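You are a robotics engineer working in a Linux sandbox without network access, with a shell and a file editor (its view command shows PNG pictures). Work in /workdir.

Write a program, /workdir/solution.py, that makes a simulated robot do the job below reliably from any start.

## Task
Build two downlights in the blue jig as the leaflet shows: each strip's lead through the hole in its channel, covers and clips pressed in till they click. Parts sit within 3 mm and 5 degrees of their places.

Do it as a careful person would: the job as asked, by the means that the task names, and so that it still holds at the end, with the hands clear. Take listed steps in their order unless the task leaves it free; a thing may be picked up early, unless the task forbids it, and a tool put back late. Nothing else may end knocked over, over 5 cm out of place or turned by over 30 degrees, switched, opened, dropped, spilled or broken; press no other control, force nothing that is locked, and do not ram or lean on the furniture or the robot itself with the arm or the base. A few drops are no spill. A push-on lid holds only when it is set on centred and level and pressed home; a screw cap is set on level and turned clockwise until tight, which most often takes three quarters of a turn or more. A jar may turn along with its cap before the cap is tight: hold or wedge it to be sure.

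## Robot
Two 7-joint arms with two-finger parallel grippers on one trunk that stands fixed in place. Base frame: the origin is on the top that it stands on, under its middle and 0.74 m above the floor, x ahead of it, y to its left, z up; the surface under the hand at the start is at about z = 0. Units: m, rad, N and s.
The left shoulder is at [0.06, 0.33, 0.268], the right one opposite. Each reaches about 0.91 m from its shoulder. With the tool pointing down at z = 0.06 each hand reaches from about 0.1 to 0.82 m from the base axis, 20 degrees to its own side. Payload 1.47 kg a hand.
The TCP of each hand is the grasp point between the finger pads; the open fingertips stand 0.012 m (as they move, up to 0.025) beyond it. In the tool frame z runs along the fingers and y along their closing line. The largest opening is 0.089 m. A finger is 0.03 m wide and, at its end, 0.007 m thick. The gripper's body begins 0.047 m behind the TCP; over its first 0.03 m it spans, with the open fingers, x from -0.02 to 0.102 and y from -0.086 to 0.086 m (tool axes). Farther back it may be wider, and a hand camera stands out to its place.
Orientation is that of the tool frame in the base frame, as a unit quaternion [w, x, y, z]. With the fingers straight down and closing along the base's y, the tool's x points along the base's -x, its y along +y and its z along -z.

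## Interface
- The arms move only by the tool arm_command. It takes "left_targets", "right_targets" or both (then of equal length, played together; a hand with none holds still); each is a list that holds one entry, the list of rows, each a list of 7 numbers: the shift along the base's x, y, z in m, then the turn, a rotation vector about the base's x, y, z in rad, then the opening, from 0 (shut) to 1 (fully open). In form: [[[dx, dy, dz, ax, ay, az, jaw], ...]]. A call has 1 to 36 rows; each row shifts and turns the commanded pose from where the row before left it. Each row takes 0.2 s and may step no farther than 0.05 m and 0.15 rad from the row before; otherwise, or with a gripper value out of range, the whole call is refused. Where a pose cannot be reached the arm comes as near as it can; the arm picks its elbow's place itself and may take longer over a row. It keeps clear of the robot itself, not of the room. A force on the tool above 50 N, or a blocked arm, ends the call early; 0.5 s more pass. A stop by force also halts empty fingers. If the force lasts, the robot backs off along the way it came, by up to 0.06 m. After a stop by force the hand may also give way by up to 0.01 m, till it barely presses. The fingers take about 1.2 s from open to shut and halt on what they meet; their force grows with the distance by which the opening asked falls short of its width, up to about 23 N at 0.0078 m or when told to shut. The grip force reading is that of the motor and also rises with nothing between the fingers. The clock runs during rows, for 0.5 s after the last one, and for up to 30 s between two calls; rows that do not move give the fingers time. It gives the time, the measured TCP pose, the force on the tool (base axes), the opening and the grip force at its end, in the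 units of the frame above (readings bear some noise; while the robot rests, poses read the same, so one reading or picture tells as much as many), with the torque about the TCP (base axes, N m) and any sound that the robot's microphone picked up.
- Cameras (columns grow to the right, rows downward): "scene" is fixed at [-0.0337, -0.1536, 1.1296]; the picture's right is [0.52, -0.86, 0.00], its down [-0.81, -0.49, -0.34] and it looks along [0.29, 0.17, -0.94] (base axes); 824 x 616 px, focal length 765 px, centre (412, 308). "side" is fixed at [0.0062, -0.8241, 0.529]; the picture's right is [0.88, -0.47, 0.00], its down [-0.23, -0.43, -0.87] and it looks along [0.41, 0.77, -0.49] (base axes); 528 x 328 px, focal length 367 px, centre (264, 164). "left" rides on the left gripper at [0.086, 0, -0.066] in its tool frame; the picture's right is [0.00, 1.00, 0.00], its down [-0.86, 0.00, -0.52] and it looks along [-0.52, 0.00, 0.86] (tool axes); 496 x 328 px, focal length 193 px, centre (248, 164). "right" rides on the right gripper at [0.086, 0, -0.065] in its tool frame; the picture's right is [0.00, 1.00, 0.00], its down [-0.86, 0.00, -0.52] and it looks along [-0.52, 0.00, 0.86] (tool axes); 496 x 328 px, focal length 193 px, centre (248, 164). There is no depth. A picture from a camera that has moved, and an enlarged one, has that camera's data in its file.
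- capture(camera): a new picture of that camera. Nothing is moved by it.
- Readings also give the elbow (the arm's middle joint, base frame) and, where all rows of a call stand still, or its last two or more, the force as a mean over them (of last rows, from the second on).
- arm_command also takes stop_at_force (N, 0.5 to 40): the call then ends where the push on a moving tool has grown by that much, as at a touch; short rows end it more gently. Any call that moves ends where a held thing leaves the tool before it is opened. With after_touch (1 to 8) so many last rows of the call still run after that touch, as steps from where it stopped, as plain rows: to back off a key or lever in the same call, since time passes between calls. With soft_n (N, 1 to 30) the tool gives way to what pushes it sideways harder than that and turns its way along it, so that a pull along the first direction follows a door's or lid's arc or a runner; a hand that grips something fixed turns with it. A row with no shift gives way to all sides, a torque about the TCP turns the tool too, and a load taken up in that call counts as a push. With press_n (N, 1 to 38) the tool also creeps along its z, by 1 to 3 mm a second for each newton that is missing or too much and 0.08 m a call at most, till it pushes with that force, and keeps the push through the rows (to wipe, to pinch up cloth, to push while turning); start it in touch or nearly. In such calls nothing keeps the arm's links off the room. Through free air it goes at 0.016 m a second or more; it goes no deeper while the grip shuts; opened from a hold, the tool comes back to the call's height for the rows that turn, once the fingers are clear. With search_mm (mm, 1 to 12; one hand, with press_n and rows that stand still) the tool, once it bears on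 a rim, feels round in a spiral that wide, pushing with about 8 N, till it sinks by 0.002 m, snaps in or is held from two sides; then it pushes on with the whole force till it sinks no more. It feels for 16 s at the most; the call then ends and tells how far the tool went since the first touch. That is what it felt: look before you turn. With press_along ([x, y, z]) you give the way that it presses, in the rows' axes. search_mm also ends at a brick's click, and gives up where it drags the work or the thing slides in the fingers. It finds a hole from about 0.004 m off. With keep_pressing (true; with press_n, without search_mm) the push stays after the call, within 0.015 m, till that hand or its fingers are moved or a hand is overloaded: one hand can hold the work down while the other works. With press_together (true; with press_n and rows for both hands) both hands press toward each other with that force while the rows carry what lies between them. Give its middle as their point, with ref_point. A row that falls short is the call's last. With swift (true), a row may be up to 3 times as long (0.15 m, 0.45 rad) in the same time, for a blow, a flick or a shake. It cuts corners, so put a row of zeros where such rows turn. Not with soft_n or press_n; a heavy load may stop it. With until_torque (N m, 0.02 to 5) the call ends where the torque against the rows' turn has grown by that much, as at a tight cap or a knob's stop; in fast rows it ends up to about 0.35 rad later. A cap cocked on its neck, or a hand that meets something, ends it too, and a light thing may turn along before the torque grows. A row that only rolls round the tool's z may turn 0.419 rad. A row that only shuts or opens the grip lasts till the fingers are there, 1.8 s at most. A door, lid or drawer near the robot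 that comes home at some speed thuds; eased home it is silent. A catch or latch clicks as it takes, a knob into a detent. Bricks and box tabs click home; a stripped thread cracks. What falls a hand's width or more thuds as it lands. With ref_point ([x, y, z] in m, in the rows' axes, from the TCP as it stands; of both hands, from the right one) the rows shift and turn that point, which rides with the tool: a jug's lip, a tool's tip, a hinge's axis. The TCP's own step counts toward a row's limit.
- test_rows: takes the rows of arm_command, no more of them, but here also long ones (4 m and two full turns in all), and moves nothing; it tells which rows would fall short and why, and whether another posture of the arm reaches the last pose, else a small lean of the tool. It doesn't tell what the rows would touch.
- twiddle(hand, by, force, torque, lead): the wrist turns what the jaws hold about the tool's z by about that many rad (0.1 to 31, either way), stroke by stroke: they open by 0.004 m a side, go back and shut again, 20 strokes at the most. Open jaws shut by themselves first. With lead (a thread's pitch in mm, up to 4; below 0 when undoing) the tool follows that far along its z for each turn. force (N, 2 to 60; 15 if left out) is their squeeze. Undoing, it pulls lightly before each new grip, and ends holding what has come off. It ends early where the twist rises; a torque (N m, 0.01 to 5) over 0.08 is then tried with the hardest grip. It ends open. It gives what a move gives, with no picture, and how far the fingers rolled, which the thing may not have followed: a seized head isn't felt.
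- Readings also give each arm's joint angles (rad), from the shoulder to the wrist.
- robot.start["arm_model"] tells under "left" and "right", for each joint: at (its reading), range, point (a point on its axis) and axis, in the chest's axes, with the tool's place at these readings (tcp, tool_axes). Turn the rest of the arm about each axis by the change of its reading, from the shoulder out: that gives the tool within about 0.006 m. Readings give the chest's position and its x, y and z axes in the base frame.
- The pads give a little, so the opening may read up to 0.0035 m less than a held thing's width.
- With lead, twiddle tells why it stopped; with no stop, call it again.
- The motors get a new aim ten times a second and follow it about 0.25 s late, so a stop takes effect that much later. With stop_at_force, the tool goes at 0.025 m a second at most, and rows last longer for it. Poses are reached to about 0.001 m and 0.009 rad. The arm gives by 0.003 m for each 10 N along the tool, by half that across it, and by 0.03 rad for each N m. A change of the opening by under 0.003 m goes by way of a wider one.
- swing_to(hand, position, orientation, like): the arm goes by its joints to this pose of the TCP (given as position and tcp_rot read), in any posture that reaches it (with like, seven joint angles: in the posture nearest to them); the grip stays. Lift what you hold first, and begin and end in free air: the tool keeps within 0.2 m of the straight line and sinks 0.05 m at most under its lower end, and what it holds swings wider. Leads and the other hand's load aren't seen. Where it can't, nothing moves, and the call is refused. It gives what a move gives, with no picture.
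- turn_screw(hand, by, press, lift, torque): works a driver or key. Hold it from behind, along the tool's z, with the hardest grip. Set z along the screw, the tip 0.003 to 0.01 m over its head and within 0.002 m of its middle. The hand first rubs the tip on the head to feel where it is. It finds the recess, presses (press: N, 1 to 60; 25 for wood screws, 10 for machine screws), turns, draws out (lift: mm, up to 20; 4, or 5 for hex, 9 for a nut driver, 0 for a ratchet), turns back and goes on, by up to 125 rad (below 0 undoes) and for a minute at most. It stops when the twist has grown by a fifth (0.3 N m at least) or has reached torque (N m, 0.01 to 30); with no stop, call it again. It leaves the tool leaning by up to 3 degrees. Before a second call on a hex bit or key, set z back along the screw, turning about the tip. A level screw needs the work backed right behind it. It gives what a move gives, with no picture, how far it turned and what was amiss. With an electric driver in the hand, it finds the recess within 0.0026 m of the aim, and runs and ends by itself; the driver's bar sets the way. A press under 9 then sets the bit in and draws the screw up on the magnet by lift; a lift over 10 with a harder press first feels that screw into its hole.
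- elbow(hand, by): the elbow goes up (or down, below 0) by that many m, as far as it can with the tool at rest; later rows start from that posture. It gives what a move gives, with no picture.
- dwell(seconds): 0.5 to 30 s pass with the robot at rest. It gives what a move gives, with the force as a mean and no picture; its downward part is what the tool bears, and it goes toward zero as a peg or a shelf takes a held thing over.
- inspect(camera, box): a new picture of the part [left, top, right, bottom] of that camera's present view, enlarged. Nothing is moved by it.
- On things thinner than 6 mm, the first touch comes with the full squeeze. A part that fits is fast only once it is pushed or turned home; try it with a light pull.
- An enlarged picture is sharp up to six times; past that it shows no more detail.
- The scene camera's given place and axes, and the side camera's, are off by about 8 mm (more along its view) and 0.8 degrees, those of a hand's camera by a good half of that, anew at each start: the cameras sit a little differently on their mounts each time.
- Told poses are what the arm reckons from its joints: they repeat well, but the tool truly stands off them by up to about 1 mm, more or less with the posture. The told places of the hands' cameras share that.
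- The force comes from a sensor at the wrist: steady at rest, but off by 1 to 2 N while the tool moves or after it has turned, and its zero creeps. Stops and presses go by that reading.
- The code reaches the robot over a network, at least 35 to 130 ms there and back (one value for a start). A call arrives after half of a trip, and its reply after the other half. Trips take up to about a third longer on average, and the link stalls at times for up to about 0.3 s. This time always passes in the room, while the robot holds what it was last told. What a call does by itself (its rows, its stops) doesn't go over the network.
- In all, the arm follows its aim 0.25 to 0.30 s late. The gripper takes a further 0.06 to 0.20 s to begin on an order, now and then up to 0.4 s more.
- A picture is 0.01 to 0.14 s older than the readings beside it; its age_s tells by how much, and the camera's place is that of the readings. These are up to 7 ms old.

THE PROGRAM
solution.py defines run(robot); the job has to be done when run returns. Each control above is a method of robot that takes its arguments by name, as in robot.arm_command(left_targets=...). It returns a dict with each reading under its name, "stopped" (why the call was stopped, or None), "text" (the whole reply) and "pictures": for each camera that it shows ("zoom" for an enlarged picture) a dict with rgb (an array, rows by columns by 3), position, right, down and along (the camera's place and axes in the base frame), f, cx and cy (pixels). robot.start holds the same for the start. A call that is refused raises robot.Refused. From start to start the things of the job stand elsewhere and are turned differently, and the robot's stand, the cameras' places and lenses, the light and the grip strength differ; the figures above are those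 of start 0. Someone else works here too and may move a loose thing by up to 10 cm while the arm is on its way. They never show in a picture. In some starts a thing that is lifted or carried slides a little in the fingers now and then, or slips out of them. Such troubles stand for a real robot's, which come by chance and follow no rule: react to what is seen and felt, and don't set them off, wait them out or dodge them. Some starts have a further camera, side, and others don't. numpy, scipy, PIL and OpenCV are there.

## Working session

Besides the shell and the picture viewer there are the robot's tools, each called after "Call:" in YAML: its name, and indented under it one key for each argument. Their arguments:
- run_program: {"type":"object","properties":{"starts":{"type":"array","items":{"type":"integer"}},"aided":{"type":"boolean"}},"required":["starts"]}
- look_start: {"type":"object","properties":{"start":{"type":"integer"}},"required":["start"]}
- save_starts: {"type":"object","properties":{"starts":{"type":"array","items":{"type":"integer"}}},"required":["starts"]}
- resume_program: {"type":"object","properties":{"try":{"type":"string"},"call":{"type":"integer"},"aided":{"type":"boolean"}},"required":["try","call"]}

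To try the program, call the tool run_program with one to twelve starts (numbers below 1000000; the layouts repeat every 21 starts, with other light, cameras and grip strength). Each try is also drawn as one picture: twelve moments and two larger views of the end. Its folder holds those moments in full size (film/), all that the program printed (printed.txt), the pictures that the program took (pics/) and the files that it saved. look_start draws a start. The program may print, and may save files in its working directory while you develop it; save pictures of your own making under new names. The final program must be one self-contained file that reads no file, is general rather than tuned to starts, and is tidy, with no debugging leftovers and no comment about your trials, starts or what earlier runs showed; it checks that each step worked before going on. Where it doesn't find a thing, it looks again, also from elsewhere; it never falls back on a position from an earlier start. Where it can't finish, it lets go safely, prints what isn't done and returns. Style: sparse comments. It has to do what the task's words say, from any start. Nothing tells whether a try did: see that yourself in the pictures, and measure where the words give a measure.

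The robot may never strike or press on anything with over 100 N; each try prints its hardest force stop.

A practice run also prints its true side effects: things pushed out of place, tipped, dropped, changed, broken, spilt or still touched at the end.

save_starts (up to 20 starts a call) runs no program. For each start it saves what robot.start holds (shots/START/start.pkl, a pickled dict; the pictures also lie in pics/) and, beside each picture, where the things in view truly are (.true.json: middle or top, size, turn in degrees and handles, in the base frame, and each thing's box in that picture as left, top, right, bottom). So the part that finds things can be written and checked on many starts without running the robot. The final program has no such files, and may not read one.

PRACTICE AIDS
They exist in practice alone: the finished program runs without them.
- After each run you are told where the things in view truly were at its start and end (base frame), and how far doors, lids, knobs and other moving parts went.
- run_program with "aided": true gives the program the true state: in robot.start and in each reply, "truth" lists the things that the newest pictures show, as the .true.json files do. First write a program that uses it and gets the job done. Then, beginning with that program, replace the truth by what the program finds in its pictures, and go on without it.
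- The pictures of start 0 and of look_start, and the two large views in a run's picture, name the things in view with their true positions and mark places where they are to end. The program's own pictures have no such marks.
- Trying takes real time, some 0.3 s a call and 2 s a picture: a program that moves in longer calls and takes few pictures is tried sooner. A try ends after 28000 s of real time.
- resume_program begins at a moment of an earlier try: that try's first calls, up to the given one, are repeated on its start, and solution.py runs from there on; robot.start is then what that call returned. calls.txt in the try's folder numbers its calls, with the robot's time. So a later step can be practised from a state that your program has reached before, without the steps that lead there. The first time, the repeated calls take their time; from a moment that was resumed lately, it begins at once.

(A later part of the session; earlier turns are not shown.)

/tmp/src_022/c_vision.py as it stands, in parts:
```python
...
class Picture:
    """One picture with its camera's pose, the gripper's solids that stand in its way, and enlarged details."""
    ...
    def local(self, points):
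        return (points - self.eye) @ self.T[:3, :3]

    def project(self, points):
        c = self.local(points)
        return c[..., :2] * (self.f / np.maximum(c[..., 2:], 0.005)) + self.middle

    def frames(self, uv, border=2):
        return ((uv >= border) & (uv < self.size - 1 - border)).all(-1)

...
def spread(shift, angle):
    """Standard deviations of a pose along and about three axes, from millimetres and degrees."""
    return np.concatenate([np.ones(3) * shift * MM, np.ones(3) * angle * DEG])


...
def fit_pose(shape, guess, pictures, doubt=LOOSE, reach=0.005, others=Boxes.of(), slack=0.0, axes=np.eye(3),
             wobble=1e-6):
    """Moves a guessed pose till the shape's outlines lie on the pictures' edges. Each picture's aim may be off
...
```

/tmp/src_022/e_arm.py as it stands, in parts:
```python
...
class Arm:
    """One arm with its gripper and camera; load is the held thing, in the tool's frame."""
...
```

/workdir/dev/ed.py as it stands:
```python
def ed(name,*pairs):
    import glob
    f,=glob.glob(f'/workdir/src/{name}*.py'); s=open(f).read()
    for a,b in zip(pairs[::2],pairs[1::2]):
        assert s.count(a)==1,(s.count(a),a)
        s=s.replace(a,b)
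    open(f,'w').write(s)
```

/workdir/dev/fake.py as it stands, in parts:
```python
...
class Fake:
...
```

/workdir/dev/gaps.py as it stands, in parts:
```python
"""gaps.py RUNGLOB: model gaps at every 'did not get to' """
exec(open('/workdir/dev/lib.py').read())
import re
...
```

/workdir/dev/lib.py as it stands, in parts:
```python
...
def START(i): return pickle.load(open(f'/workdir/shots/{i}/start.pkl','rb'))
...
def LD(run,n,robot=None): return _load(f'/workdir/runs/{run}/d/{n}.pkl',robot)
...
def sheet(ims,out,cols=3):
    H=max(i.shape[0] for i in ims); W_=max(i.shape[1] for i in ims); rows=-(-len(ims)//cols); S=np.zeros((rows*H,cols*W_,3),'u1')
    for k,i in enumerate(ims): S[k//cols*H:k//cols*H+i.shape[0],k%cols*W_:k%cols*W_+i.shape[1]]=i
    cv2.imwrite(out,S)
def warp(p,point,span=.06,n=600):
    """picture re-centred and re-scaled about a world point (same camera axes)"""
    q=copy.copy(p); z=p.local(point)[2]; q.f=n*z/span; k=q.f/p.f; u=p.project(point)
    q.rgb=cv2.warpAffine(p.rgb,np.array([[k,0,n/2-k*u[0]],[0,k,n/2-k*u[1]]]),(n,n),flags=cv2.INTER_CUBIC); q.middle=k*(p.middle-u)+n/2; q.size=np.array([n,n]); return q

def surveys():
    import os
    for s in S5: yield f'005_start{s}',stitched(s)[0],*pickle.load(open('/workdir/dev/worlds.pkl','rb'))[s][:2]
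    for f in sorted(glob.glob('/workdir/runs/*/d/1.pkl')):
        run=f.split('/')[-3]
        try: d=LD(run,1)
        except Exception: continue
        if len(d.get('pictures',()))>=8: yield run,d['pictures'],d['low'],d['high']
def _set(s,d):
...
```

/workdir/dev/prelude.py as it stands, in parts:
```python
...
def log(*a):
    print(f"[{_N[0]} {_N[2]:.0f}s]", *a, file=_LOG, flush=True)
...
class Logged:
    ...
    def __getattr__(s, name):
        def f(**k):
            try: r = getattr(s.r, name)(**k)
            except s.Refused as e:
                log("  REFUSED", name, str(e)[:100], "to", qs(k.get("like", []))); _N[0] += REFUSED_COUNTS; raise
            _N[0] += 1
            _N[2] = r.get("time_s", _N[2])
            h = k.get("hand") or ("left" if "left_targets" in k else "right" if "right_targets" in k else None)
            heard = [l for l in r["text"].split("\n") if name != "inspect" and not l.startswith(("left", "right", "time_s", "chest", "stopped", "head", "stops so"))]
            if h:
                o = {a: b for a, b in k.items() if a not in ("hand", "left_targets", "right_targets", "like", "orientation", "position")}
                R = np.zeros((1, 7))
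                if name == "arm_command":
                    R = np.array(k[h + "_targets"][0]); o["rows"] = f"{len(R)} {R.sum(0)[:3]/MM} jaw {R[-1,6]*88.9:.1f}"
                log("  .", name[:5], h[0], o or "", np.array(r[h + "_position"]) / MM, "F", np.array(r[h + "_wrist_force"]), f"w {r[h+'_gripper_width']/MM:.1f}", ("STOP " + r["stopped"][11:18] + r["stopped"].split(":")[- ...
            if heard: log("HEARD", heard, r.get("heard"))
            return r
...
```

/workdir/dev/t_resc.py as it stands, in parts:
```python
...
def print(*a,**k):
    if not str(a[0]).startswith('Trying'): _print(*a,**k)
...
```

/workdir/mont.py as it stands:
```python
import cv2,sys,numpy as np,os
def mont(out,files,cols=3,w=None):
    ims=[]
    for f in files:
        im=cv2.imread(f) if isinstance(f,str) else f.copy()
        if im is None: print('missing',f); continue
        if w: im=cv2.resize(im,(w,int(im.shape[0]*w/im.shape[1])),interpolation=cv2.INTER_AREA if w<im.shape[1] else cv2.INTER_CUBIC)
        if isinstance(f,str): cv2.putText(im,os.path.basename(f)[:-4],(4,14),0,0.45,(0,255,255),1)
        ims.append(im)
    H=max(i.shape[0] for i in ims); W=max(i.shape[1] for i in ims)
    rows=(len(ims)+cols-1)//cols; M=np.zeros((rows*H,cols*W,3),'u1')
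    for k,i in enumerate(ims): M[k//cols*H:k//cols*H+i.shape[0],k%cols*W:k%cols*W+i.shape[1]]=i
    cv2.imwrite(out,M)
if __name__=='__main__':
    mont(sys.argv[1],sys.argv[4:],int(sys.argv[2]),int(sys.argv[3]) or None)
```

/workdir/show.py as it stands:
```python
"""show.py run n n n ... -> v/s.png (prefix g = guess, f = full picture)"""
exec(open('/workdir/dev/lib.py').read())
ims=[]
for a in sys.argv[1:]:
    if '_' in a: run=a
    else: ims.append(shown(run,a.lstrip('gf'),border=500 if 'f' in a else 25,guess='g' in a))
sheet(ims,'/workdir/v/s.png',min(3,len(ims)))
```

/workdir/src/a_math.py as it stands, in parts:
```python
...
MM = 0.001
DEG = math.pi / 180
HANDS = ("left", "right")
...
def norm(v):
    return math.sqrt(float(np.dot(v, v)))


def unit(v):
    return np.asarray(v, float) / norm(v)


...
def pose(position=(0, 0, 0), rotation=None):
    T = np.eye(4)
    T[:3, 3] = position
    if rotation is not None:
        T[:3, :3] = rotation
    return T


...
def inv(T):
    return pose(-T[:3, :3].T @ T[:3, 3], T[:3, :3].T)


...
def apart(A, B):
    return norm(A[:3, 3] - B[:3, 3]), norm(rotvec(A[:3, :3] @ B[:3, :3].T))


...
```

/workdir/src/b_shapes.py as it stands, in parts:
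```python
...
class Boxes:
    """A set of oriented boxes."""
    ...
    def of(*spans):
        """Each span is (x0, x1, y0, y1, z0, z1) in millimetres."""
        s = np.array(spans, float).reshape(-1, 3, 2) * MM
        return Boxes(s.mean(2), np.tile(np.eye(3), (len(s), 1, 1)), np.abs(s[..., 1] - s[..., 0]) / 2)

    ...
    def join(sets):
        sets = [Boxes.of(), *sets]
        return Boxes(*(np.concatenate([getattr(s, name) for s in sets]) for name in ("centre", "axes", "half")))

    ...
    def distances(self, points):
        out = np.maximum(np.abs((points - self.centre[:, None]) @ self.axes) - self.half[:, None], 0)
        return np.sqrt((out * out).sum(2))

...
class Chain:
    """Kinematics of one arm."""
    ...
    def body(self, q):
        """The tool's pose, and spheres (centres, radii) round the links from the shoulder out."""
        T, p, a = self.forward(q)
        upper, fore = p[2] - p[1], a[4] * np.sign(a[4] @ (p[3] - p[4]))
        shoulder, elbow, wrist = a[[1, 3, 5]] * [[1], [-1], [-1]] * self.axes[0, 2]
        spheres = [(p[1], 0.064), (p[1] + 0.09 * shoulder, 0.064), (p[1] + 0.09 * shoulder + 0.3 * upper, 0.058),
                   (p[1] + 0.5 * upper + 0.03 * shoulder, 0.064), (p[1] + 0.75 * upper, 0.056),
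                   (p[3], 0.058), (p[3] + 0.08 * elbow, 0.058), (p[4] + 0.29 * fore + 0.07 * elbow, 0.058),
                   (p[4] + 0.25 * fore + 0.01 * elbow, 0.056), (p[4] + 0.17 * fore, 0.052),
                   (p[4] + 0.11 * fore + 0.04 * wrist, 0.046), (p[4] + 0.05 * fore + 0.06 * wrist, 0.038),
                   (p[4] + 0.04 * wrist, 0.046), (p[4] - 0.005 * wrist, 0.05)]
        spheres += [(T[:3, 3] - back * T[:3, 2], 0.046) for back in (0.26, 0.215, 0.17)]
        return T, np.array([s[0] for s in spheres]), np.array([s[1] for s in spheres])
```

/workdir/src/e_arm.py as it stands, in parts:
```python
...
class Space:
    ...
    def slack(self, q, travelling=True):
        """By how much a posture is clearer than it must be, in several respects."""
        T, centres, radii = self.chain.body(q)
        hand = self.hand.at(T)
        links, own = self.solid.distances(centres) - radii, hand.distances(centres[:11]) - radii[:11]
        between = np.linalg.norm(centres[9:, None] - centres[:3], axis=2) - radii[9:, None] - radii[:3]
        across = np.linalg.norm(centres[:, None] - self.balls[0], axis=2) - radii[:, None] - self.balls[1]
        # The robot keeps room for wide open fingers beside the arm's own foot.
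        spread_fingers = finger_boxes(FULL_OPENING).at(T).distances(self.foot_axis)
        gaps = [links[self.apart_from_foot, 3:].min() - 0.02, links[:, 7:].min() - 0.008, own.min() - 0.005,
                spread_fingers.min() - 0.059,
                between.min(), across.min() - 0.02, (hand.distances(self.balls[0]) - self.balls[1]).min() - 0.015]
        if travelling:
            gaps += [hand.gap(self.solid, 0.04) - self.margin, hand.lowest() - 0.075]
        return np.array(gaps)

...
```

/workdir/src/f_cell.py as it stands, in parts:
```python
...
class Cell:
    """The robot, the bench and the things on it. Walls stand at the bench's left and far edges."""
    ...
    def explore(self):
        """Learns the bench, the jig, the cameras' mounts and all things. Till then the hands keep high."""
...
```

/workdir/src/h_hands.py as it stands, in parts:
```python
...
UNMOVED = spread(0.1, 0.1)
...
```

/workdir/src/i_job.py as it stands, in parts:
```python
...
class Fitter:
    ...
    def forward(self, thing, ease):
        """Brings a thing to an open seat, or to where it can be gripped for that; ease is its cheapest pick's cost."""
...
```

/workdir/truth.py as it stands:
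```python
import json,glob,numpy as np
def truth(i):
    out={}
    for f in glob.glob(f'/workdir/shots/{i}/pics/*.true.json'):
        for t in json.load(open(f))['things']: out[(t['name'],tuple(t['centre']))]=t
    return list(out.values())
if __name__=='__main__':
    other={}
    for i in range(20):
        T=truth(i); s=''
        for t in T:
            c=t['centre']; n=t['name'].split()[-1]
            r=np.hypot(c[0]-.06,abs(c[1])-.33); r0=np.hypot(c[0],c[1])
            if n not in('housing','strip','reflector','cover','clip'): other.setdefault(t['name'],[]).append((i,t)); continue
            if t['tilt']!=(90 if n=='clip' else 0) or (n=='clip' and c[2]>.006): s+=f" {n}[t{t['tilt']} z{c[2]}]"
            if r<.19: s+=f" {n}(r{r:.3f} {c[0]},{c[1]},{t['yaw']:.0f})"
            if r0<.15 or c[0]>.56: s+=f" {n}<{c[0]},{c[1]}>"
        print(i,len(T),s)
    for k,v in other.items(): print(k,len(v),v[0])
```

View /workdir/v/s.png

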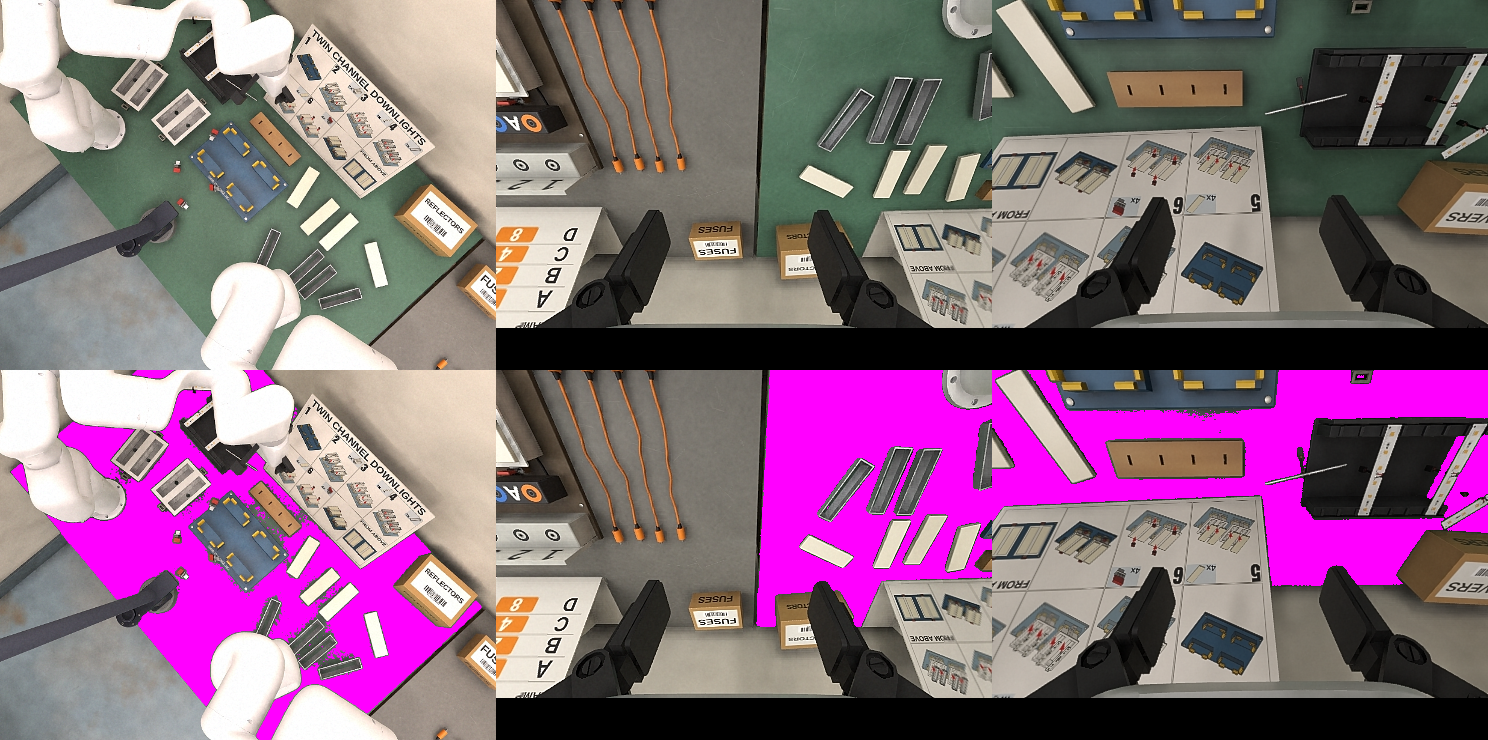

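```bash
cd /workdir && cat > /tmp/t4.py <<'E'
exec(open('/workdir/dev/lib.py').read())
C=[]
for s in list(range(20))+[122]:
    S=START(s)
    for k in ('scene','side'):
        if k not in S['pictures']: continue
        p=Picture(S['pictures'][k],pose(),Boxes.of())
        for h in HANDS:
            ch=Chain(S,h); q=np.array(S[h+'_joint angles']); T,c,r=ch.body(q); a=ch.forward(q)[2][3]
            z=p.local(c[5])[2]
            if z>.3 and p.frames(p.project(c[5]),p.f*.1/z): C.append((abs(unit(c[5]-p.eye)@a),s,k,h,p,c,r))
C.sort(key=lambda e:e[0]); print([(round(e[0],2),*e[1:4]) for e in C]); ims=[]
for _,s,k,h,p,c,r in C[:5]+C[-1:]:
    w=warp(p,c[5],.45,480); im=w.rgb[...,::-1].copy()
    for i,(x,rr) in enumerate(zip(c,r)):
        u=w.project(x).astype(int).tolist(); cv2.circle(im,u,int(rr*w.f/w.local(x)[2]),(0,0,255),1,cv2.LINE_AA); cv2.putText(im,str(i),u,0,.4,(255,0,0))
    ims.append(im)
sheet(ims,'/workdir/v/s.png',3)
E
python3 /tmp/t4.py
```

```text
[(0.0, 10, 'scene', 'left'), (0.09, 17, 'scene', 'right'), (0.31, 13, 'side', 'right'), (0.35, 3, 'scene', 'left'), (0.48, 9, 'side', 'right'), (0.48, 13, 'scene', 'left'), (0.62, 122, 'side', 'right'), (0.83, 13, 'side', 'left'), (0.95, 122, 'side', 'left')]
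```

View /workdir/v/s.png

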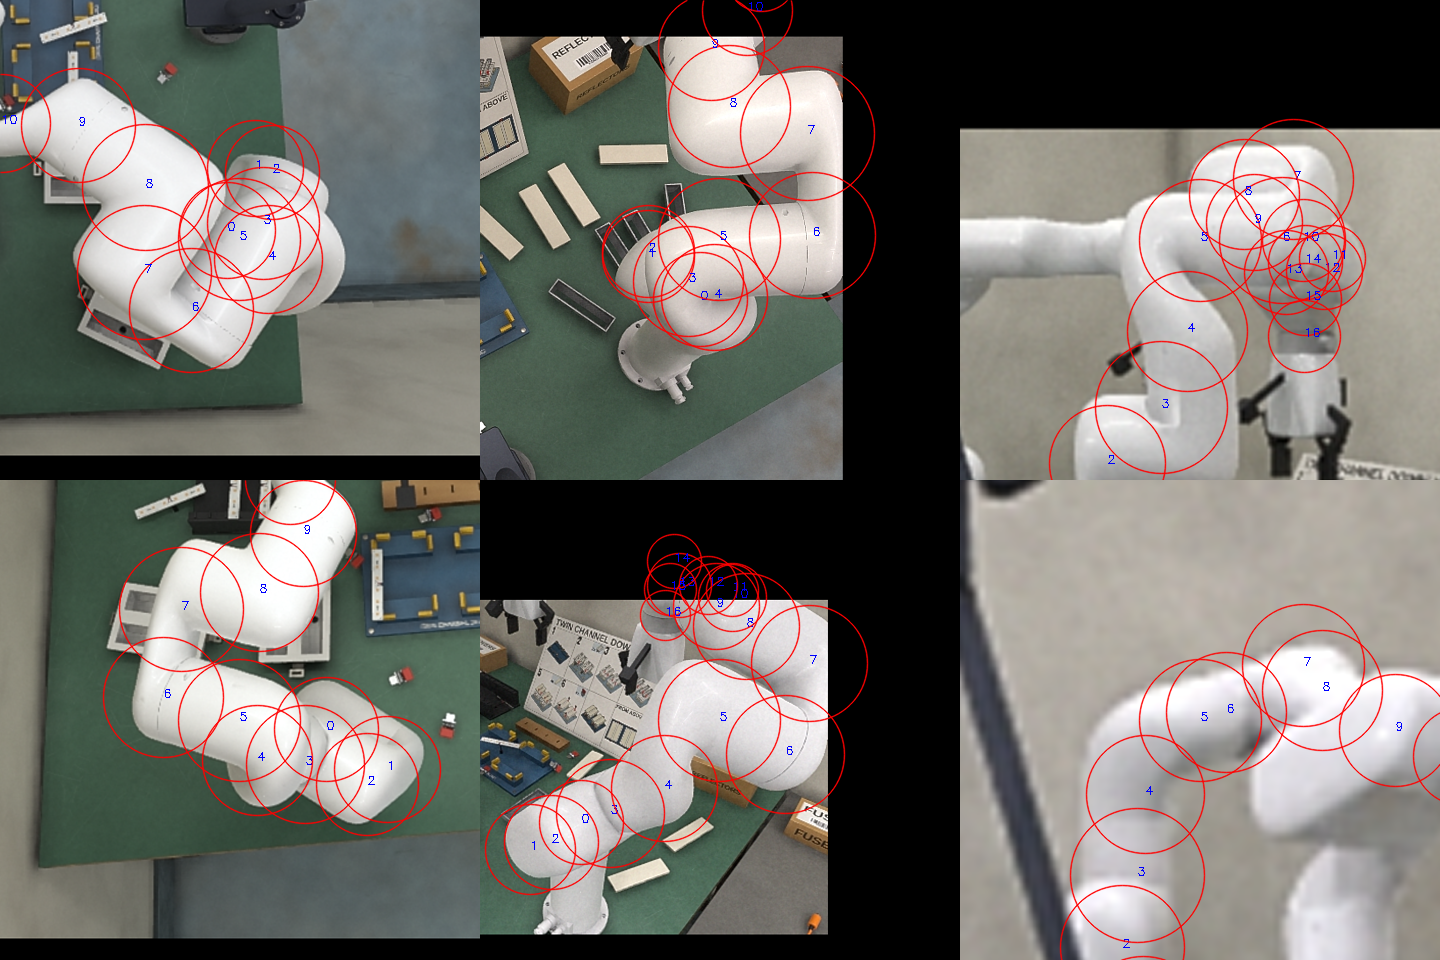

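View /workdir/shots/122/pics/000_side.png

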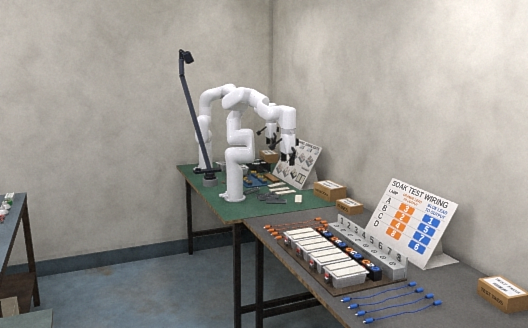

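```bash
cd /workdir && cat > /tmp/t5.py <<'E'
import sys; sys.argv=['x']; __name__='x'
exec(open('/workdir/dev/fake.py').read())
r=Fake(122); r.w={}; c=Cell(r)
old=r.swing_to
def sw(hand,position,orientation,like):
    a=np.array(r.s[hand+'_joint angles']); b=np.array(like)
    ys=[max((lambda T,c,r:c[:,1]+r)(*r.ch[hand].body(a+s*(b-a)))) for s in np.linspace(0,1,8)]
    print(hand,np.round(position,3),b.round(2),np.round(ys,3),c.high); return old(hand,position,orientation,like)
r.swing_to=sw
n=[0]
def pan(a):
    n[0]+=1
    if n[0]==3: raise SystemExit
    p=LD('022_start122',1)['pictures'][0]; p.correction=pose(); return p
Arm.panorama=pan
c.explore()
E
python3 /tmp/t5.py | cut -c1-220; grep -E "^ *(18|19|20|21) " runs/022_start122/calls.txt | cut -c1-300
```

```text
left [0.46  0.06  0.281] [ 0.49  0.01  0.11  1.87  0.    1.25 -2.54] [0.419 0.42  0.42  0.421 0.421 0.422 0.423 0.423] [0.678 0.574]
left [0.331 0.457 0.36 ] [-0.44 -0.6   0.    2.2   0.    1.54  0.  ] [0.423 0.445 0.46  0.466 0.464 0.456 0.484 0.507] [0.678 0.574]
right [ 0.382 -0.383  0.288] [-0.7  -0.54  0.31  2.34  0.36  1.39 -0.03] [-0.203 -0.195 -0.189 -0.185 -0.184 -0.182 -0.181 -0.174] [0.678 0.574]
right [ 0.225 -0.119  0.28 ] [ 0.45 -0.73 -0.01  2.57  0.53  1.45 -1.9 ] [-0.174 -0.17  -0.17  -0.173 -0.176 -0.176 -0.166 -0.142] [0.678 0.574]
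right [ 0.271 -0.541  0.36 ] [-0.79 -0.6   0.    2.2   0.    1.54  0.  ] [-0.142 -0.179 -0.176 -0.176 -0.171 -0.168 -0.169 -0.173] [0.678 0.574]
left [0.288 0.053 0.274] [ 0.95 -0.19 -0.1   2.08  0.06  1.5   0.86] [0.507 0.478 0.466 0.481 0.487 0.483 0.469 0.447] [0.678 0.574]
left [0.093 0.174 0.409] [ 2.52 -1.13 -0.04  2.35 -0.6   2.11  1.8 ] [0.447 0.468 0.49  0.509 0.537 0.552 0.549 0.528] [0.678 0.574]
left [0.163 0.174 0.279] [ 2.48 -1.6  -0.21  2.82 -0.79  2.07  1.73] [0.528 0.535 0.541 0.547 0.551 0.556 0.559 0.562] [0.678 0.574]
left [0.093 0.174 0.409] [ 2.52 -1.13 -0.04  2.35 -0.6   2.11  1.8 ] [0.562 0.559 0.556 0.551 0.547 0.541 0.535 0.528] [0.678 0.574]
left [ 0.068 -0.025  0.356] [ 1.61 -0.34 -0.05  2.   -0.02  1.56  1.89] [0.528 0.538 0.539 0.532 0.517 0.499 0.481 0.46 ] [0.678 0.574]
left [0.244 0.271 0.299] [ 0.73 -0.84  0.12  2.55 -0.38  1.73  2.07] [0.46  0.474 0.493 0.516 0.536 0.55  0.558 0.561] [0.678 0.574]
left [0.206 0.364 0.279] [ 0.39 -1.09  0.11  2.71 -0.37  1.8   2.08] [0.561 0.562 0.562 0.561 0.558 0.555 0.55  0.544] [0.678 0.574]
18 22.2 s swing_to
19 23.4 s swing_to
20 24.4 s swing_to
21 25.5 s swing_to
```

```bash
cd /workdir && cat > /tmp/t3.py <<'E'
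exec(open('/workdir/dev/ed.py').read())
ed('b_',"""                   (p[3], 0.058), (p[3] + 0.08 * elbow, 0.058), (p[4] + 0.29 * fore + 0.07 * elbow, 0.058),
                   (p[4] + 0.25 * fore + 0.01 * elbow, 0.056), (p[4] + 0.17 * fore, 0.052),
""","""                   (p[2] - 0.025 * elbow, 0.052), (p[3] - 0.02 * elbow, 0.06), (p[3] + 0.03 * elbow, 0.052),
                   (p[3] + 0.08 * elbow, 0.058), (p[4] + 0.29 * fore + 0.07 * elbow, 0.058),
                   (p[4] + 0.27 * fore, 0.058), (p[4] + 0.22 * fore, 0.052), (p[4] + 0.17 * fore, 0.052),
""")
E
python3 /tmp/t3.py; python3 /tmp/t4.py >/dev/null; python3 - <<'E'
exec(open('/workdir/dev/lib.py').read())
ch=Chain(START(0),'left'); T,p,a=ch.forward(np.array([0,0,0,1.57,0,1.57,0])); print(p,a)
E
```

```text
[[0.06   0.3302 0.268 ]
 [0.06   0.3302 0.268 ]
 [0.06   0.3302 0.5611]
 [0.1125 0.3301 0.561 ]
 [0.4549 0.3301 0.6387]
 [0.4549 0.3301 0.6387]
 [0.531  0.3301 0.542 ]] [[ 0.      0.     -1.    ]
 [ 0.0002  1.      0.    ]
 [-0.0001  0.     -1.    ]
 [ 0.0002  1.     -0.    ]
 [-1.      0.0002 -0.0007]
 [ 0.0002  1.     -0.    ]
 [-0.0016  0.0001  1.    ]]
```

View /workdir/v/s.png

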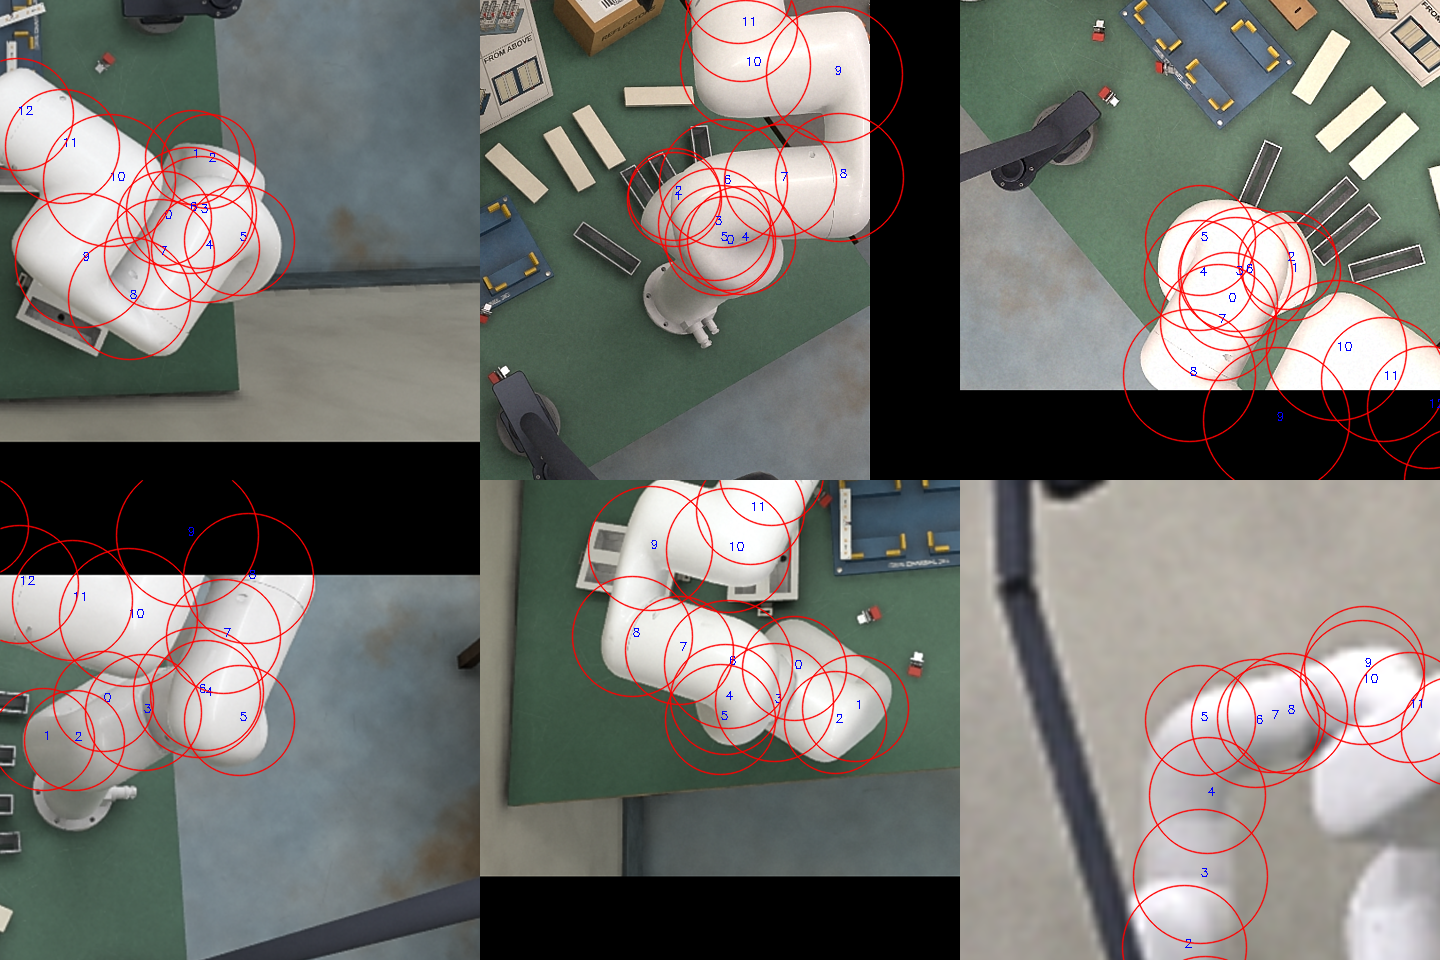

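```bash
cd /workdir && cat > /tmp/t3.py <<'E'
exec(open('/workdir/dev/ed.py').read())
ed('b_',"""(p[2] - 0.025 * elbow, 0.052), (p[3] - 0.02 * elbow, 0.06), (p[3] + 0.03 * elbow, 0.052),
                   (p[3] + 0.08 * elbow, 0.058), (p[4]""","""(p[1] + 0.95 * upper - 0.02 * elbow, 0.052), (p[3] - 0.02 * elbow, 0.062),
                   (p[3] + 0.03 * elbow, 0.052), (p[3] + 0.08 * elbow, 0.058),
                   (p[4]""")
ed('e_',"hand.distances(centres[:11]) - radii[:11]","hand.distances(centres[:14]) - radii[:14]",
"centres[9:, None] - centres[:3], axis=2) - radii[9:, None]","centres[12:, None] - centres[:3], axis=2) - radii[12:, None]","links[:, 7:]","links[:, 9:]")
E
python3 /tmp/t3.py; grep -n "body(" src/*.py | cut -c1-150; cat > dev/walls.py <<'E'
"""walls.py GLOB..: least gap of the left arm's links to the true left wall and of any links to the far wall, over logged postures"""
exec(open('/workdir/dev/lib.py').read())
import re
ch={h[0]:Chain(START(0),h) for h in HANDS}; out=[]
for r in sorted(x for g in sys.argv[1:] for x in glob.glob(f'/workdir/runs/{g}_*')):
    T_=open(r+'/log.txt').read(); m=re.search(r' jig \[(.*?)\]',T_)
    if not m: continue
    jx,jy,_=np.array(m[1].split(),float)*MM; last={}; best=[]
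    for l in T_.splitlines():
        m=re.search(r'(?:arm_c|swing) (\w) .*q=(\S+)',l)
        if not m or 'REFUSED' in l: continue
        q=np.array(m[2].split(','),float); a=last.get(m[1],q); last[m[1]]=q
        if m[1]=='l':
            g=[(lambda T,c,r:jy+.635-c[:,1]-r)(*ch['l'].body(a+s*(q-a))) for s in (.33,.67,1)]
            best.append((round(np.min(g)/MM),int(np.argmin(np.min(g,0))),int(np.argmin(np.min(g,1))),l.split(']')[0],m[2]))
    b=min(best); out.append((b[0],r[-12:],round(jy,2),*b[1:]))
for o in sorted(out)[:24]: print(*o)
E
python3 dev/walls.py 013 017 020 022
```

```text
src/b_shapes.py:354:    def body(self, q):
src/e_arm.py:20:        T, centres, radii = self.chain.body(q)
src/e_arm.py:125:        T, *balls = self.other.chain.body(self.other.rest if other_q is None else other_q)
src/f_cell.py:20:        links = np.vstack([arm.chain.body(arm.q)[1][:, :2] for arm in self.arms])
6 022_start117 -0.03 8 2 [776 1068s 0.62,-1.59,0.45,2.85,0.23,1.44,0.31
9 022_start122 -0.03 6 0 [21 26s 2.35,-1.33,-0.11,2.59,-0.66,2.00,1.68
11 /020_start94 0.02 6 2 [1467 1633s 2.12,-1.49,-0.15,2.78,-0.64,2.00,1.57
16 /013_start31 0.02 8 0 [26 22s -0.04,-0.67,0.04,2.39,-0.46,1.66,2.01
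16 /020_start86 0.02 6 1 [14 15s 2.41,-1.57,0.02,2.66,-0.58,2.26,1.77
17 /017_start70 0.02 6 0 [544 695s 2.10,-1.16,-0.09,2.37,-0.65,1.99,1.51
18 /017_start65 0.02 6 0 [27 28s 2.13,-1.23,0.16,2.38,-0.44,2.08,1.62
25 /017_start80 -0.03 5 0 [30 28s 1.51,-0.61,-0.10,2.35,-0.27,1.67,2.21
25 022_start115 0.02 5 0 [24 22s 0.16,-0.82,0.19,2.21,-0.33,2.06,2.10
25 022_start138 -0.03 5 0 [25 28s 1.53,-0.60,-0.10,2.35,-0.27,1.67,2.19
27 /020_start92 0.02 6 1 [27 29s 2.17,-1.22,0.16,2.37,-0.43,2.12,1.68
29 022_start124 -0.13 8 0 [106 98s 0.94,0.21,0.04,1.95,-0.02,0.98,2.04
30 /020_start91 0.02 6 1 [21 19s 2.19,-1.23,0.17,2.37,-0.43,2.14,1.70
34 /020_start96 -0.03 5 2 [17 23s 2.32,-1.07,-0.39,2.62,-0.68,1.98,2.43
36 /013_start29 0.02 8 0 [848 774s 0.54,-1.29,0.49,2.72,0.00,1.58,1.32
36 022_start128 0.02 6 0 [23 19s 2.22,-1.19,-0.10,2.38,-0.68,2.02,1.59
39 /013_start40 -0.13 8 1 [756 1017s 0.11,-0.14,0.03,1.67,0.31,1.62,-0.55
39 /017_start74 0.07 6 0 [17 19s 1.86,-1.37,0.09,2.35,-0.55,2.14,1.34
40 /020_start93 0.12 17 1 [663 908s -0.35,-0.26,-1.04,2.59,0.17,1.82,-2.80
42 022_start123 0.17 17 1 [1253 2732s -0.92,-0.22,-0.33,2.41,-0.03,1.24,-2.28
46 /017_start72 0.12 17 1 [629 901s -0.29,-0.27,-1.09,2.68,0.12,1.61,-2.79
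47 022_start114 0.12 17 1 [1713 2434s 0.66,-0.66,-2.18,2.61,-0.17,1.36,-2.60
50 /017_start69 0.07 6 0 [24 25s -0.08,-0.65,0.04,2.37,-0.47,1.66,2.01
61 /013_start51 0.12 8 2 [286 328s 1.39,-1.64,0.05,2.83,-0.47,1.96,1.18
```

```bash
cd /workdir && grep -E "^\[7(6[5-9]|7[0-9]|8[0-9]) " runs/022_start117/log.txt | cut -c1-200 | head -20; echo; grep -E "^\[146[0-9] " runs/020_start94/log.txt | cut -c1-200 | head; echo;  grep -E "^\[2[3-8] " runs/013_start31/log.txt | cut -c1-200 | head; python3 - <<'E'
exec(open('/workdir/dev/lib.py').read())
print(START(0)['arm_model']['left']['range'])
E
```

```text
[766 1060s]   . swing r  [236.  -91.7 276.2] F [0.3 1.  0.1] w 88.9  q=0.46,-0.61,-0.01,2.54,0.63,1.42,-2.06
[774 1065s]   . swing r  [ 270.9 -541.3  360.4] F [ 0.3  0.1 -0.2] w 88.9  q=-0.76,-0.60,-0.02,2.20,-0.01,1.54,0.01
[776 1068s]   . swing l  [169.9 171.6 282. ] F [-0.3  0.   0.1] w 88.5  q=0.62,-1.59,0.45,2.85,0.23,1.44,0.31
[782 1070s]   . swing l  [239.8 170.9 332.5] F [-0.1  0.1  0. ] w 88.5  q=0.46,-1.30,0.29,2.70,0.12,1.27,0.16
[783 1074s]   . swing l  [212.1 332.2 274.3] F [-0.8 -0.5  0.1] w 88.5  q=0.62,-0.87,0.09,2.65,-0.39,1.85,2.34
[789 1078s]   . swing l  [438.7 370.4 279.6] F [-0.4 -0.4 -0.1] w 88.5  q=-0.07,-0.72,0.01,2.71,-0.19,0.63,0.11

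[1466 1632s]   . swing l  [171.  213.1 332.1] F [-0.2  0.9  0.3] w 88.7  q=2.12,-1.38,-0.11,2.62,-0.62,2.05,1.54
[1467 1633s]   . swing l  [171.4 213.2 282.1] F [-0.2  1.3  0.3] w 88.7  q=2.12,-1.49,-0.15,2.78,-0.64,2.00,1.57

[25 19s]   . swing l  [161.  168.8 328.7] F [-0.9 -2.   2. ] w 88.7  q=2.25,-1.35,-0.15,2.65,-0.70,1.95,1.68
[26 22s]   . swing l  [288.5 442.6 328.2] F [ 1.4 -0.9  2.1] w 88.7  q=-0.04,-0.67,0.04,2.39,-0.46,1.66,2.01
[27 23s]   . swing l  [218.2 442.1 278.9] F [ 1.3 -0.7  2.1] w 88.7  q=-0.03,-0.96,0.04,2.68,-0.46,1.67,2.01
[[-3.05433, 3.05433], [-2.02458, 2.05949], [-3.05433, 3.05433], [-0.05236, 3.15905], [-3.05433, 3.05433], [-1.65806, 3.10669], [-3.05433, 3.05433]]
```

```bash
cd /workdir && grep -v HEARD runs/022_start122/log.txt | grep -B70 -A3 "SETBACK the clip did not go" | cut -c1-170 | grep -E "PLAN|take|load|base|touch" | head -40; n=$(grep -v HEARD runs/022_start122/log.txt | grep -B70 "SETBACK the clip did not go" | grep -oE "load #[0-9]+" | tail -11 | cut -d'#' -f2 | sed -n '1p;2p;3p;5p;9p;11p' | tr '\n' ' '); python3 show.py 022_start122 $n
```

```text
[626 844s] PLAN clip [ 360.3 -354.9    4.5] yaw 94.5 tilt 90.0 right cost 0.5 width 20 open 34 tooltilt 62 at [22.7  0.  18.6]
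[629 850s] take #148 clip bel 0.98 sup 0.95 n 86 d=[-0.7 -1.1 -0. ] r=[-0. -0. -0.] [ 359.6 -355.9    4.5] yaw 95.8 tilt 90.0
[631 854s] take #149 clip bel 0.98 sup 0.95 n 209 d=[ 0.1 -0.2 -0. ] r=[-0.  -0.   0.2] [ 359.7 -356.2    4.5] yaw 99.2 tilt 90.0
[636 861s] load #150 clip bel 0.91 sup 0.83 n 148 tool d=[ 0.9 -0.2  0.2] r=[-0.  18.6  0. ] 
[639 867s] load #151 clip bel 0.84 sup 0.83 n 147 tool d=[-0.2  0.  -0.3] r=[-0. -0.  0.] 
[640 867s] base #152 housing bel 0.97 sup 0.97 n 87 d=[-1.6  0.4 -0.3] r=[-0.  -0.  -0.1] [280.  -93.9  29.9] yaw -0.0 tilt 0.1
[642 871s] load #153 clip bel 0.60 sup 0.71 n 149 tool d=[-0.2  0.1 -0.2] r=[ 0. -0. -0.] 
[643 871s] base #154 housing bel 0.00 sup 0.00 n 0 d=[0. 0. 0.] r=[0. 0. 0.] [280.  -93.9  29.9] yaw -0.0 tilt 0.1
[645 873s] touch [ 0.   0.3 14.2] False
[647 874s] load #155 clip bel 0.77 sup 0.80 n 147 tool d=[ 0.1 -0.1  0.1] r=[ 0.  0. -0.] 
[648 874s] base #156 housing bel 0.00 sup 0.00 n 0 d=[0. 0. 0.] r=[0. 0. 0.] [280.  -93.9  29.9] yaw -0.0 tilt 0.1
[650 878s] touch [-0.2  0.3  9. ] False
[652 879s] load #157 clip bel 0.77 sup 0.79 n 146 tool d=[-0.1 -0.1 -0.1] r=[-0.  0.  0.] 
[653 879s] base #158 housing bel 0.00 sup 0.00 n 0 d=[0. 0. 0.] r=[0. 0. 0.] [280.  -93.9  29.9] yaw -0.0 tilt 0.1
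[655 882s] touch [ 0.7 -0.7 12.7] False
[657 883s] load #159 clip bel 0.61 sup 0.70 n 148 tool d=[0.  0.1 0. ] r=[ 0.  0. -0.] 
[658 883s] base #160 housing bel 0.00 sup 0.00 n 0 d=[0. 0. 0.] r=[0. 0. 0.] [280.  -93.9  29.9] yaw -0.0 tilt 0.1
[660 886s] touch [-1.   0.1  8.3] False
[662 888s] load #161 clip bel 0.60 sup 0.70 n 146 tool d=[-0.  -0.1 -0. ] r=[ 0.  0. -0.] 
[663 888s] base #162 housing bel 0.00 sup 0.00 n 0 d=[0. 0. 0.] r=[0. 0. 0.] [280.  -93.9  29.9] yaw -0.0 tilt 0.1
[665 891s] touch [-0.4  0.4  9.4] False
[667 893s] load #163 clip bel 0.59 sup 0.70 n 147 tool d=[-0.1  0.  -0.1] r=[ 0.  0. -0.] 
[668 893s] base #164 housing bel 0.00 sup 0.00 n 0 d=[0. 0. 0.] r=[0. 0. 0.] [280.  -93.9  29.9] yaw -0.0 tilt 0.1
[670 898s] touch [-0.4  0.7  2.2] False
[673 901s] load #165 clip bel 0.61 sup 0.68 n 143 tool d=[-0.1 -0.2 -0.1] r=[ 0.  0. -0.] 
[674 901s] base #166 housing bel 0.00 sup 0.00 n 0 d=[0. 0. 0.] r=[0. 0. 0.] [280.  -93.9  29.9] yaw -0.0 tilt 0.1
[676 904s] touch [-0.8  0.1  9.9] False
[678 906s] load #167 clip bel 0.73 sup 0.76 n 143 tool d=[-0. -0. -0.] r=[-0.  0.  0.] 
[679 906s] base #168 housing bel 0.00 sup 0.00 n 0 d=[0. 0. 0.] r=[0. 0. 0.] [280.  -93.9  29.9] yaw -0.0 tilt 0.1
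[681 911s] touch [ 0.2 -0.4  1.2] False
[684 914s] load #169 clip bel 0.65 sup 0.69 n 147 tool d=[0.2 0.2 0.2] r=[ 0.  0. -0.] 
[685 914s] base #170 housing bel 0.00 sup 0.00 n 0 d=[0. 0. 0.] r=[0. 0. 0.] [280.  -93.9  29.9] yaw -0.0 tilt 0.1
[687 918s] touch [-0.   0.4 10.8] False
```

View /workdir/v/s.png

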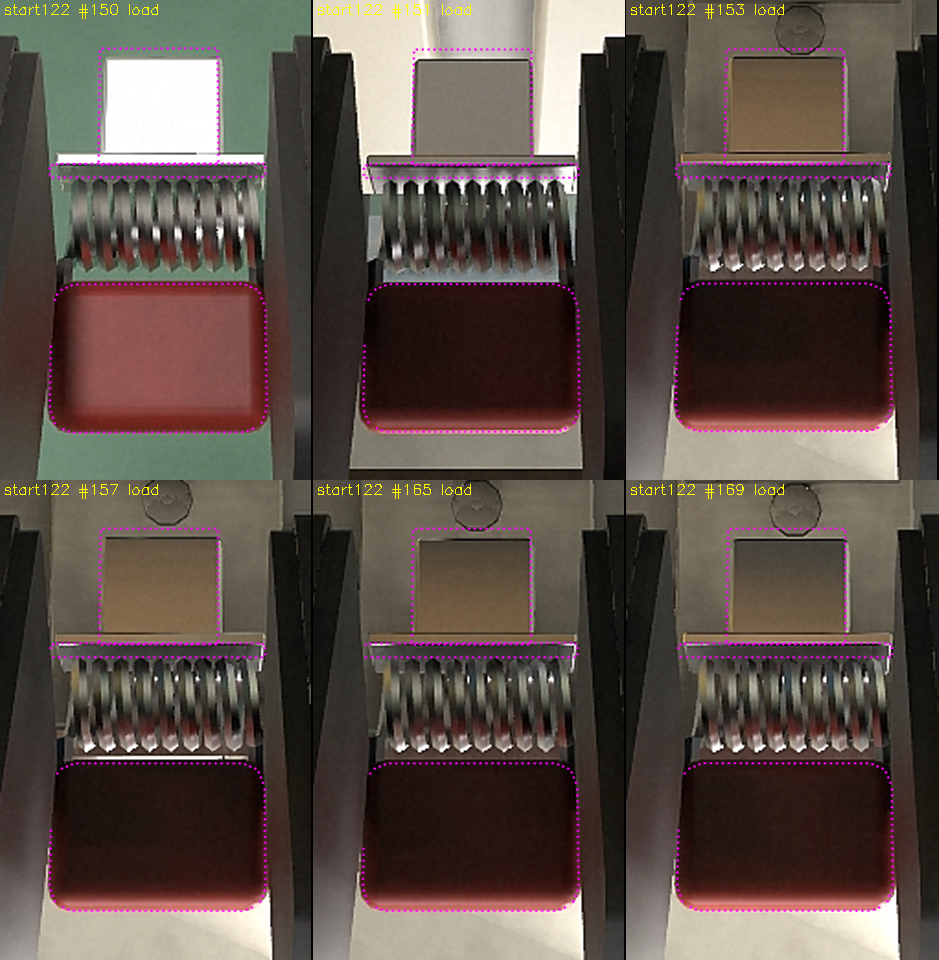

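```bash
cd /workdir && cat > /tmp/t6.py <<'E'
exec(open('/workdir/dev/lib.py').read())
import re
for r in sorted(glob.glob('/workdir/runs/02[02]_*')+glob.glob('/workdir/runs/017_*')):
    run=r.split('/')[-1]; L=[l for l in open(r+'/log.txt').read().splitlines() if 'HEARD' not in l]
    segs=[[]]
    for l in L:
        if ' take #' in l and segs[-1]: segs.append([])
        if ' load #' in l or '] touch' in l or 'SETBACK' in l: segs[-1].append(l)
    for s in segs:
        loads=[re.search(r'load #(\d+) (\w+) bel (\S+).*r=\[(.*?)\]',l) for l in s if ' load #' in l]
        if not loads or max(norm(np.array(m[4].split(),float)) for m in loads)<4 or loads[0][2]!='clip': continue
        d0=LD(run,loads[0][1]); H0=inv(d0['rest'][0])@d0['guess']; out=[]
        for m in loads[:5]:
            d=LD(run,m[1]); P=d['rest'][0]
            f=fit_pose(d['shape'],P@H0,[d['picture']],UNMOVED,.001,slack=.3*MM,axes=P[:3,:3])
            g=fit_pose(d['shape'],P@H0,[d['picture']],spread((10,.1,10),.1),.004,slack=.3*MM,axes=P[:3,:3])
            out.append(f"{apart(d['T'],P@H0)[1]/DEG:.0f}deg {m[3]}/{f.belief:.2f}/{g.belief:.2f}")
        t=[l.split()[-1][0] for l in s if '] touch' in l]
        print(run,loads[0][1],' | '.join(out),''.join(t),*[l[-25:] for l in s if 'SETBACK' in l][:1])
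E
python3 /tmp/t6.py | cut -c1-190 | head -50
```

```text
017_start63 181 18deg 0.77/0.29/0.53 | 31deg 0.92/0.30/0.57 | 31deg 0.90/0.35/0.62 F
017_start65 12 0deg 0.12/0.12/0.12 | 0deg 0.12/0.12/0.11 | 23deg 0.82/0.15/0.12  has turned in the fingers
017_start68 182 10deg 0.72/0.29/0.32 | 10deg 0.70/0.24/0.40 | 10deg 0.69/0.29/0.40 F een where it was set down
017_start69 10 14deg 0.77/0.23/0.64 | 14deg 0.72/0.22/0.63 | 14deg 0.74/0.24/0.61 F
017_start69 142 0deg 0.90/0.90/0.88 | 8deg 0.88/0.72/0.84 | 43deg 0.83/0.65/0.63  has turned in the fingers
017_start69 159 5deg 0.80/0.38/0.72 | 5deg 0.86/0.39/0.58 | 5deg 0.77/0.33/0.59 F
017_start70 10 10deg 0.71/0.14/0.61  he right arm found no way
017_start74 19 18deg 0.93/0.35/0.73 | 18deg 0.87/0.55/0.69 | 18deg 0.91/0.56/0.57 F een where it was set down
017_start74 185 9deg 0.86/0.43/0.71 | 9deg 0.86/0.30/0.69 | 9deg 0.98/0.42/0.76 F
017_start78 141 0deg 0.64/0.64/0.64 | 4deg 0.84/0.67/0.63 | 4deg 0.96/0.94/0.95 F
017_start78 191 18deg 1.00/0.79/0.93  he right arm found no way
017_start78 195 30deg 0.95/0.41/0.49 | 30deg 0.90/0.38/0.57 | 30deg 0.88/0.56/0.45 F
017_start78 204 6deg 0.93/0.54/0.74 | 7deg 0.88/0.21/0.94 | 7deg 0.52/0.69/0.73 | 4deg 0.76/0.71/0.61 FT
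017_start79 13 24deg 0.96/0.21/0.28 | 24deg 0.94/0.24/0.27 | 24deg 0.94/0.26/0.23 F
017_start80 4 4deg 0.61/0.21/0.23 | 4deg 0.63/0.15/0.19   the clip did not go home
017_start80 180 11deg 0.95/0.12/0.17 | 11deg 1.00/0.20/0.30 | 11deg 0.99/0.11/0.25 F
017_start80 193 5deg 0.97/0.12/0.15 
020_start100 19 25deg 0.90/0.17/0.23  p slipped out of its grip
020_start84 192 0deg 0.76/0.76/0.72 | 0deg 0.75/0.74/0.75 | 5deg 0.89/0.75/0.92 F
020_start84 203 11deg 0.90/0.49/0.56 | 11deg 0.91/0.48/0.59 | 11deg 0.94/0.46/0.49 F
020_start85 163 0deg 0.97/0.97/1.00 | 8deg 0.93/0.27/0.94 | 8deg 0.67/0.29/0.61 | 8deg 0.66/0.29/0.64 FF
020_start86 12 20deg 0.59/0.15/0.16 | 20deg 0.32/0.11/0.09 | 20deg 0.34/0.13/0.14 F een where it was set down
020_start86 170 13deg 0.99/0.20/0.24 
020_start87 21 21deg 0.93/0.26/0.40 | 21deg 0.91/0.34/0.41  has turned in the fingers
020_start87 29 13deg 0.88/0.15/0.33 | 13deg 0.84/0.18/0.28 | 13deg 0.88/0.17/0.39 F
020_start94 11 8deg 0.92/0.26/0.37 | 8deg 0.96/0.21/0.38 | 7deg 0.95/0.39/0.40 F
020_start97 168 11deg 0.80/0.64/0.71  p slipped out of its grip
020_start97 175 17deg 0.67/0.12/0.31 | 8deg 0.96/0.20/0.27  has turned in the fingers
022_start105 192 5deg 0.92/0.39/0.65 | 4deg 0.85/0.69/0.75 | 4deg 0.86/0.68/0.72 F
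022_start115 24 12deg 0.97/0.71/0.66 | 12deg 0.92/0.70/0.50 | 12deg 0.95/0.74/0.80 F
022_start117 180 0deg 1.00/1.00/0.99 | 12deg 0.90/0.23/0.16 | 12deg 0.63/0.18/0.22 | 12deg 0.72/0.22/0.30 | 12deg 0.76/0.20/0.27 FFFFFFF p slipped out of its grip
022_start117 242 7deg 0.89/0.37/0.23 | 7deg 0.95/0.35/0.22 | 7deg 0.96/0.35/0.39 F
022_start119 36 5deg 0.98/0.57/0.98 | 5deg 0.96/0.34/0.65 | 5deg 0.98/0.49/0.91 F
022_start121 19 24deg 0.89/0.20/0.21 | 24deg 0.79/0.22/0.23 | 24deg 0.77/0.28/0.25 F
022_start121 137 0deg 0.98/0.98/0.99 | 6deg 0.93/0.39/0.93 | 6deg 0.69/0.32/0.66 | 6deg 0.64/0.39/0.63 FF
022_start122 150 19deg 0.91/0.27/0.97 | 19deg 0.84/0.90/0.90 | 19deg 0.60/0.66/0.65 | 19deg 0.77/0.77/0.76 | 19deg 0.77/0.78/0.78 FFFFFFFFF  the clip did not go home
022_start122 206 8deg 0.61/0.14/0.21 | 23deg 0.88/0.17/0.19 | 23deg 0.93/0.19/0.19 F
022_start124 18 24deg 0.94/0.23/0.25 | 24deg 0.79/0.21/0.29 | 24deg 0.80/0.21/0.24 F
022_start124 162 4deg 0.99/0.22/0.50 | 4deg 0.98/0.31/0.55 | 4deg 0.99/0.28/0.51 F
022_start128 12 12deg 0.92/0.26/0.34 | 12deg 0.96/0.25/0.24 | 12deg 0.94/0.28/0.33 F
022_start138 190 8deg 0.90/0.16/0.32 | 8deg 0.71/0.17/0.31 | 8deg 0.81/0.15/0.33 F
```

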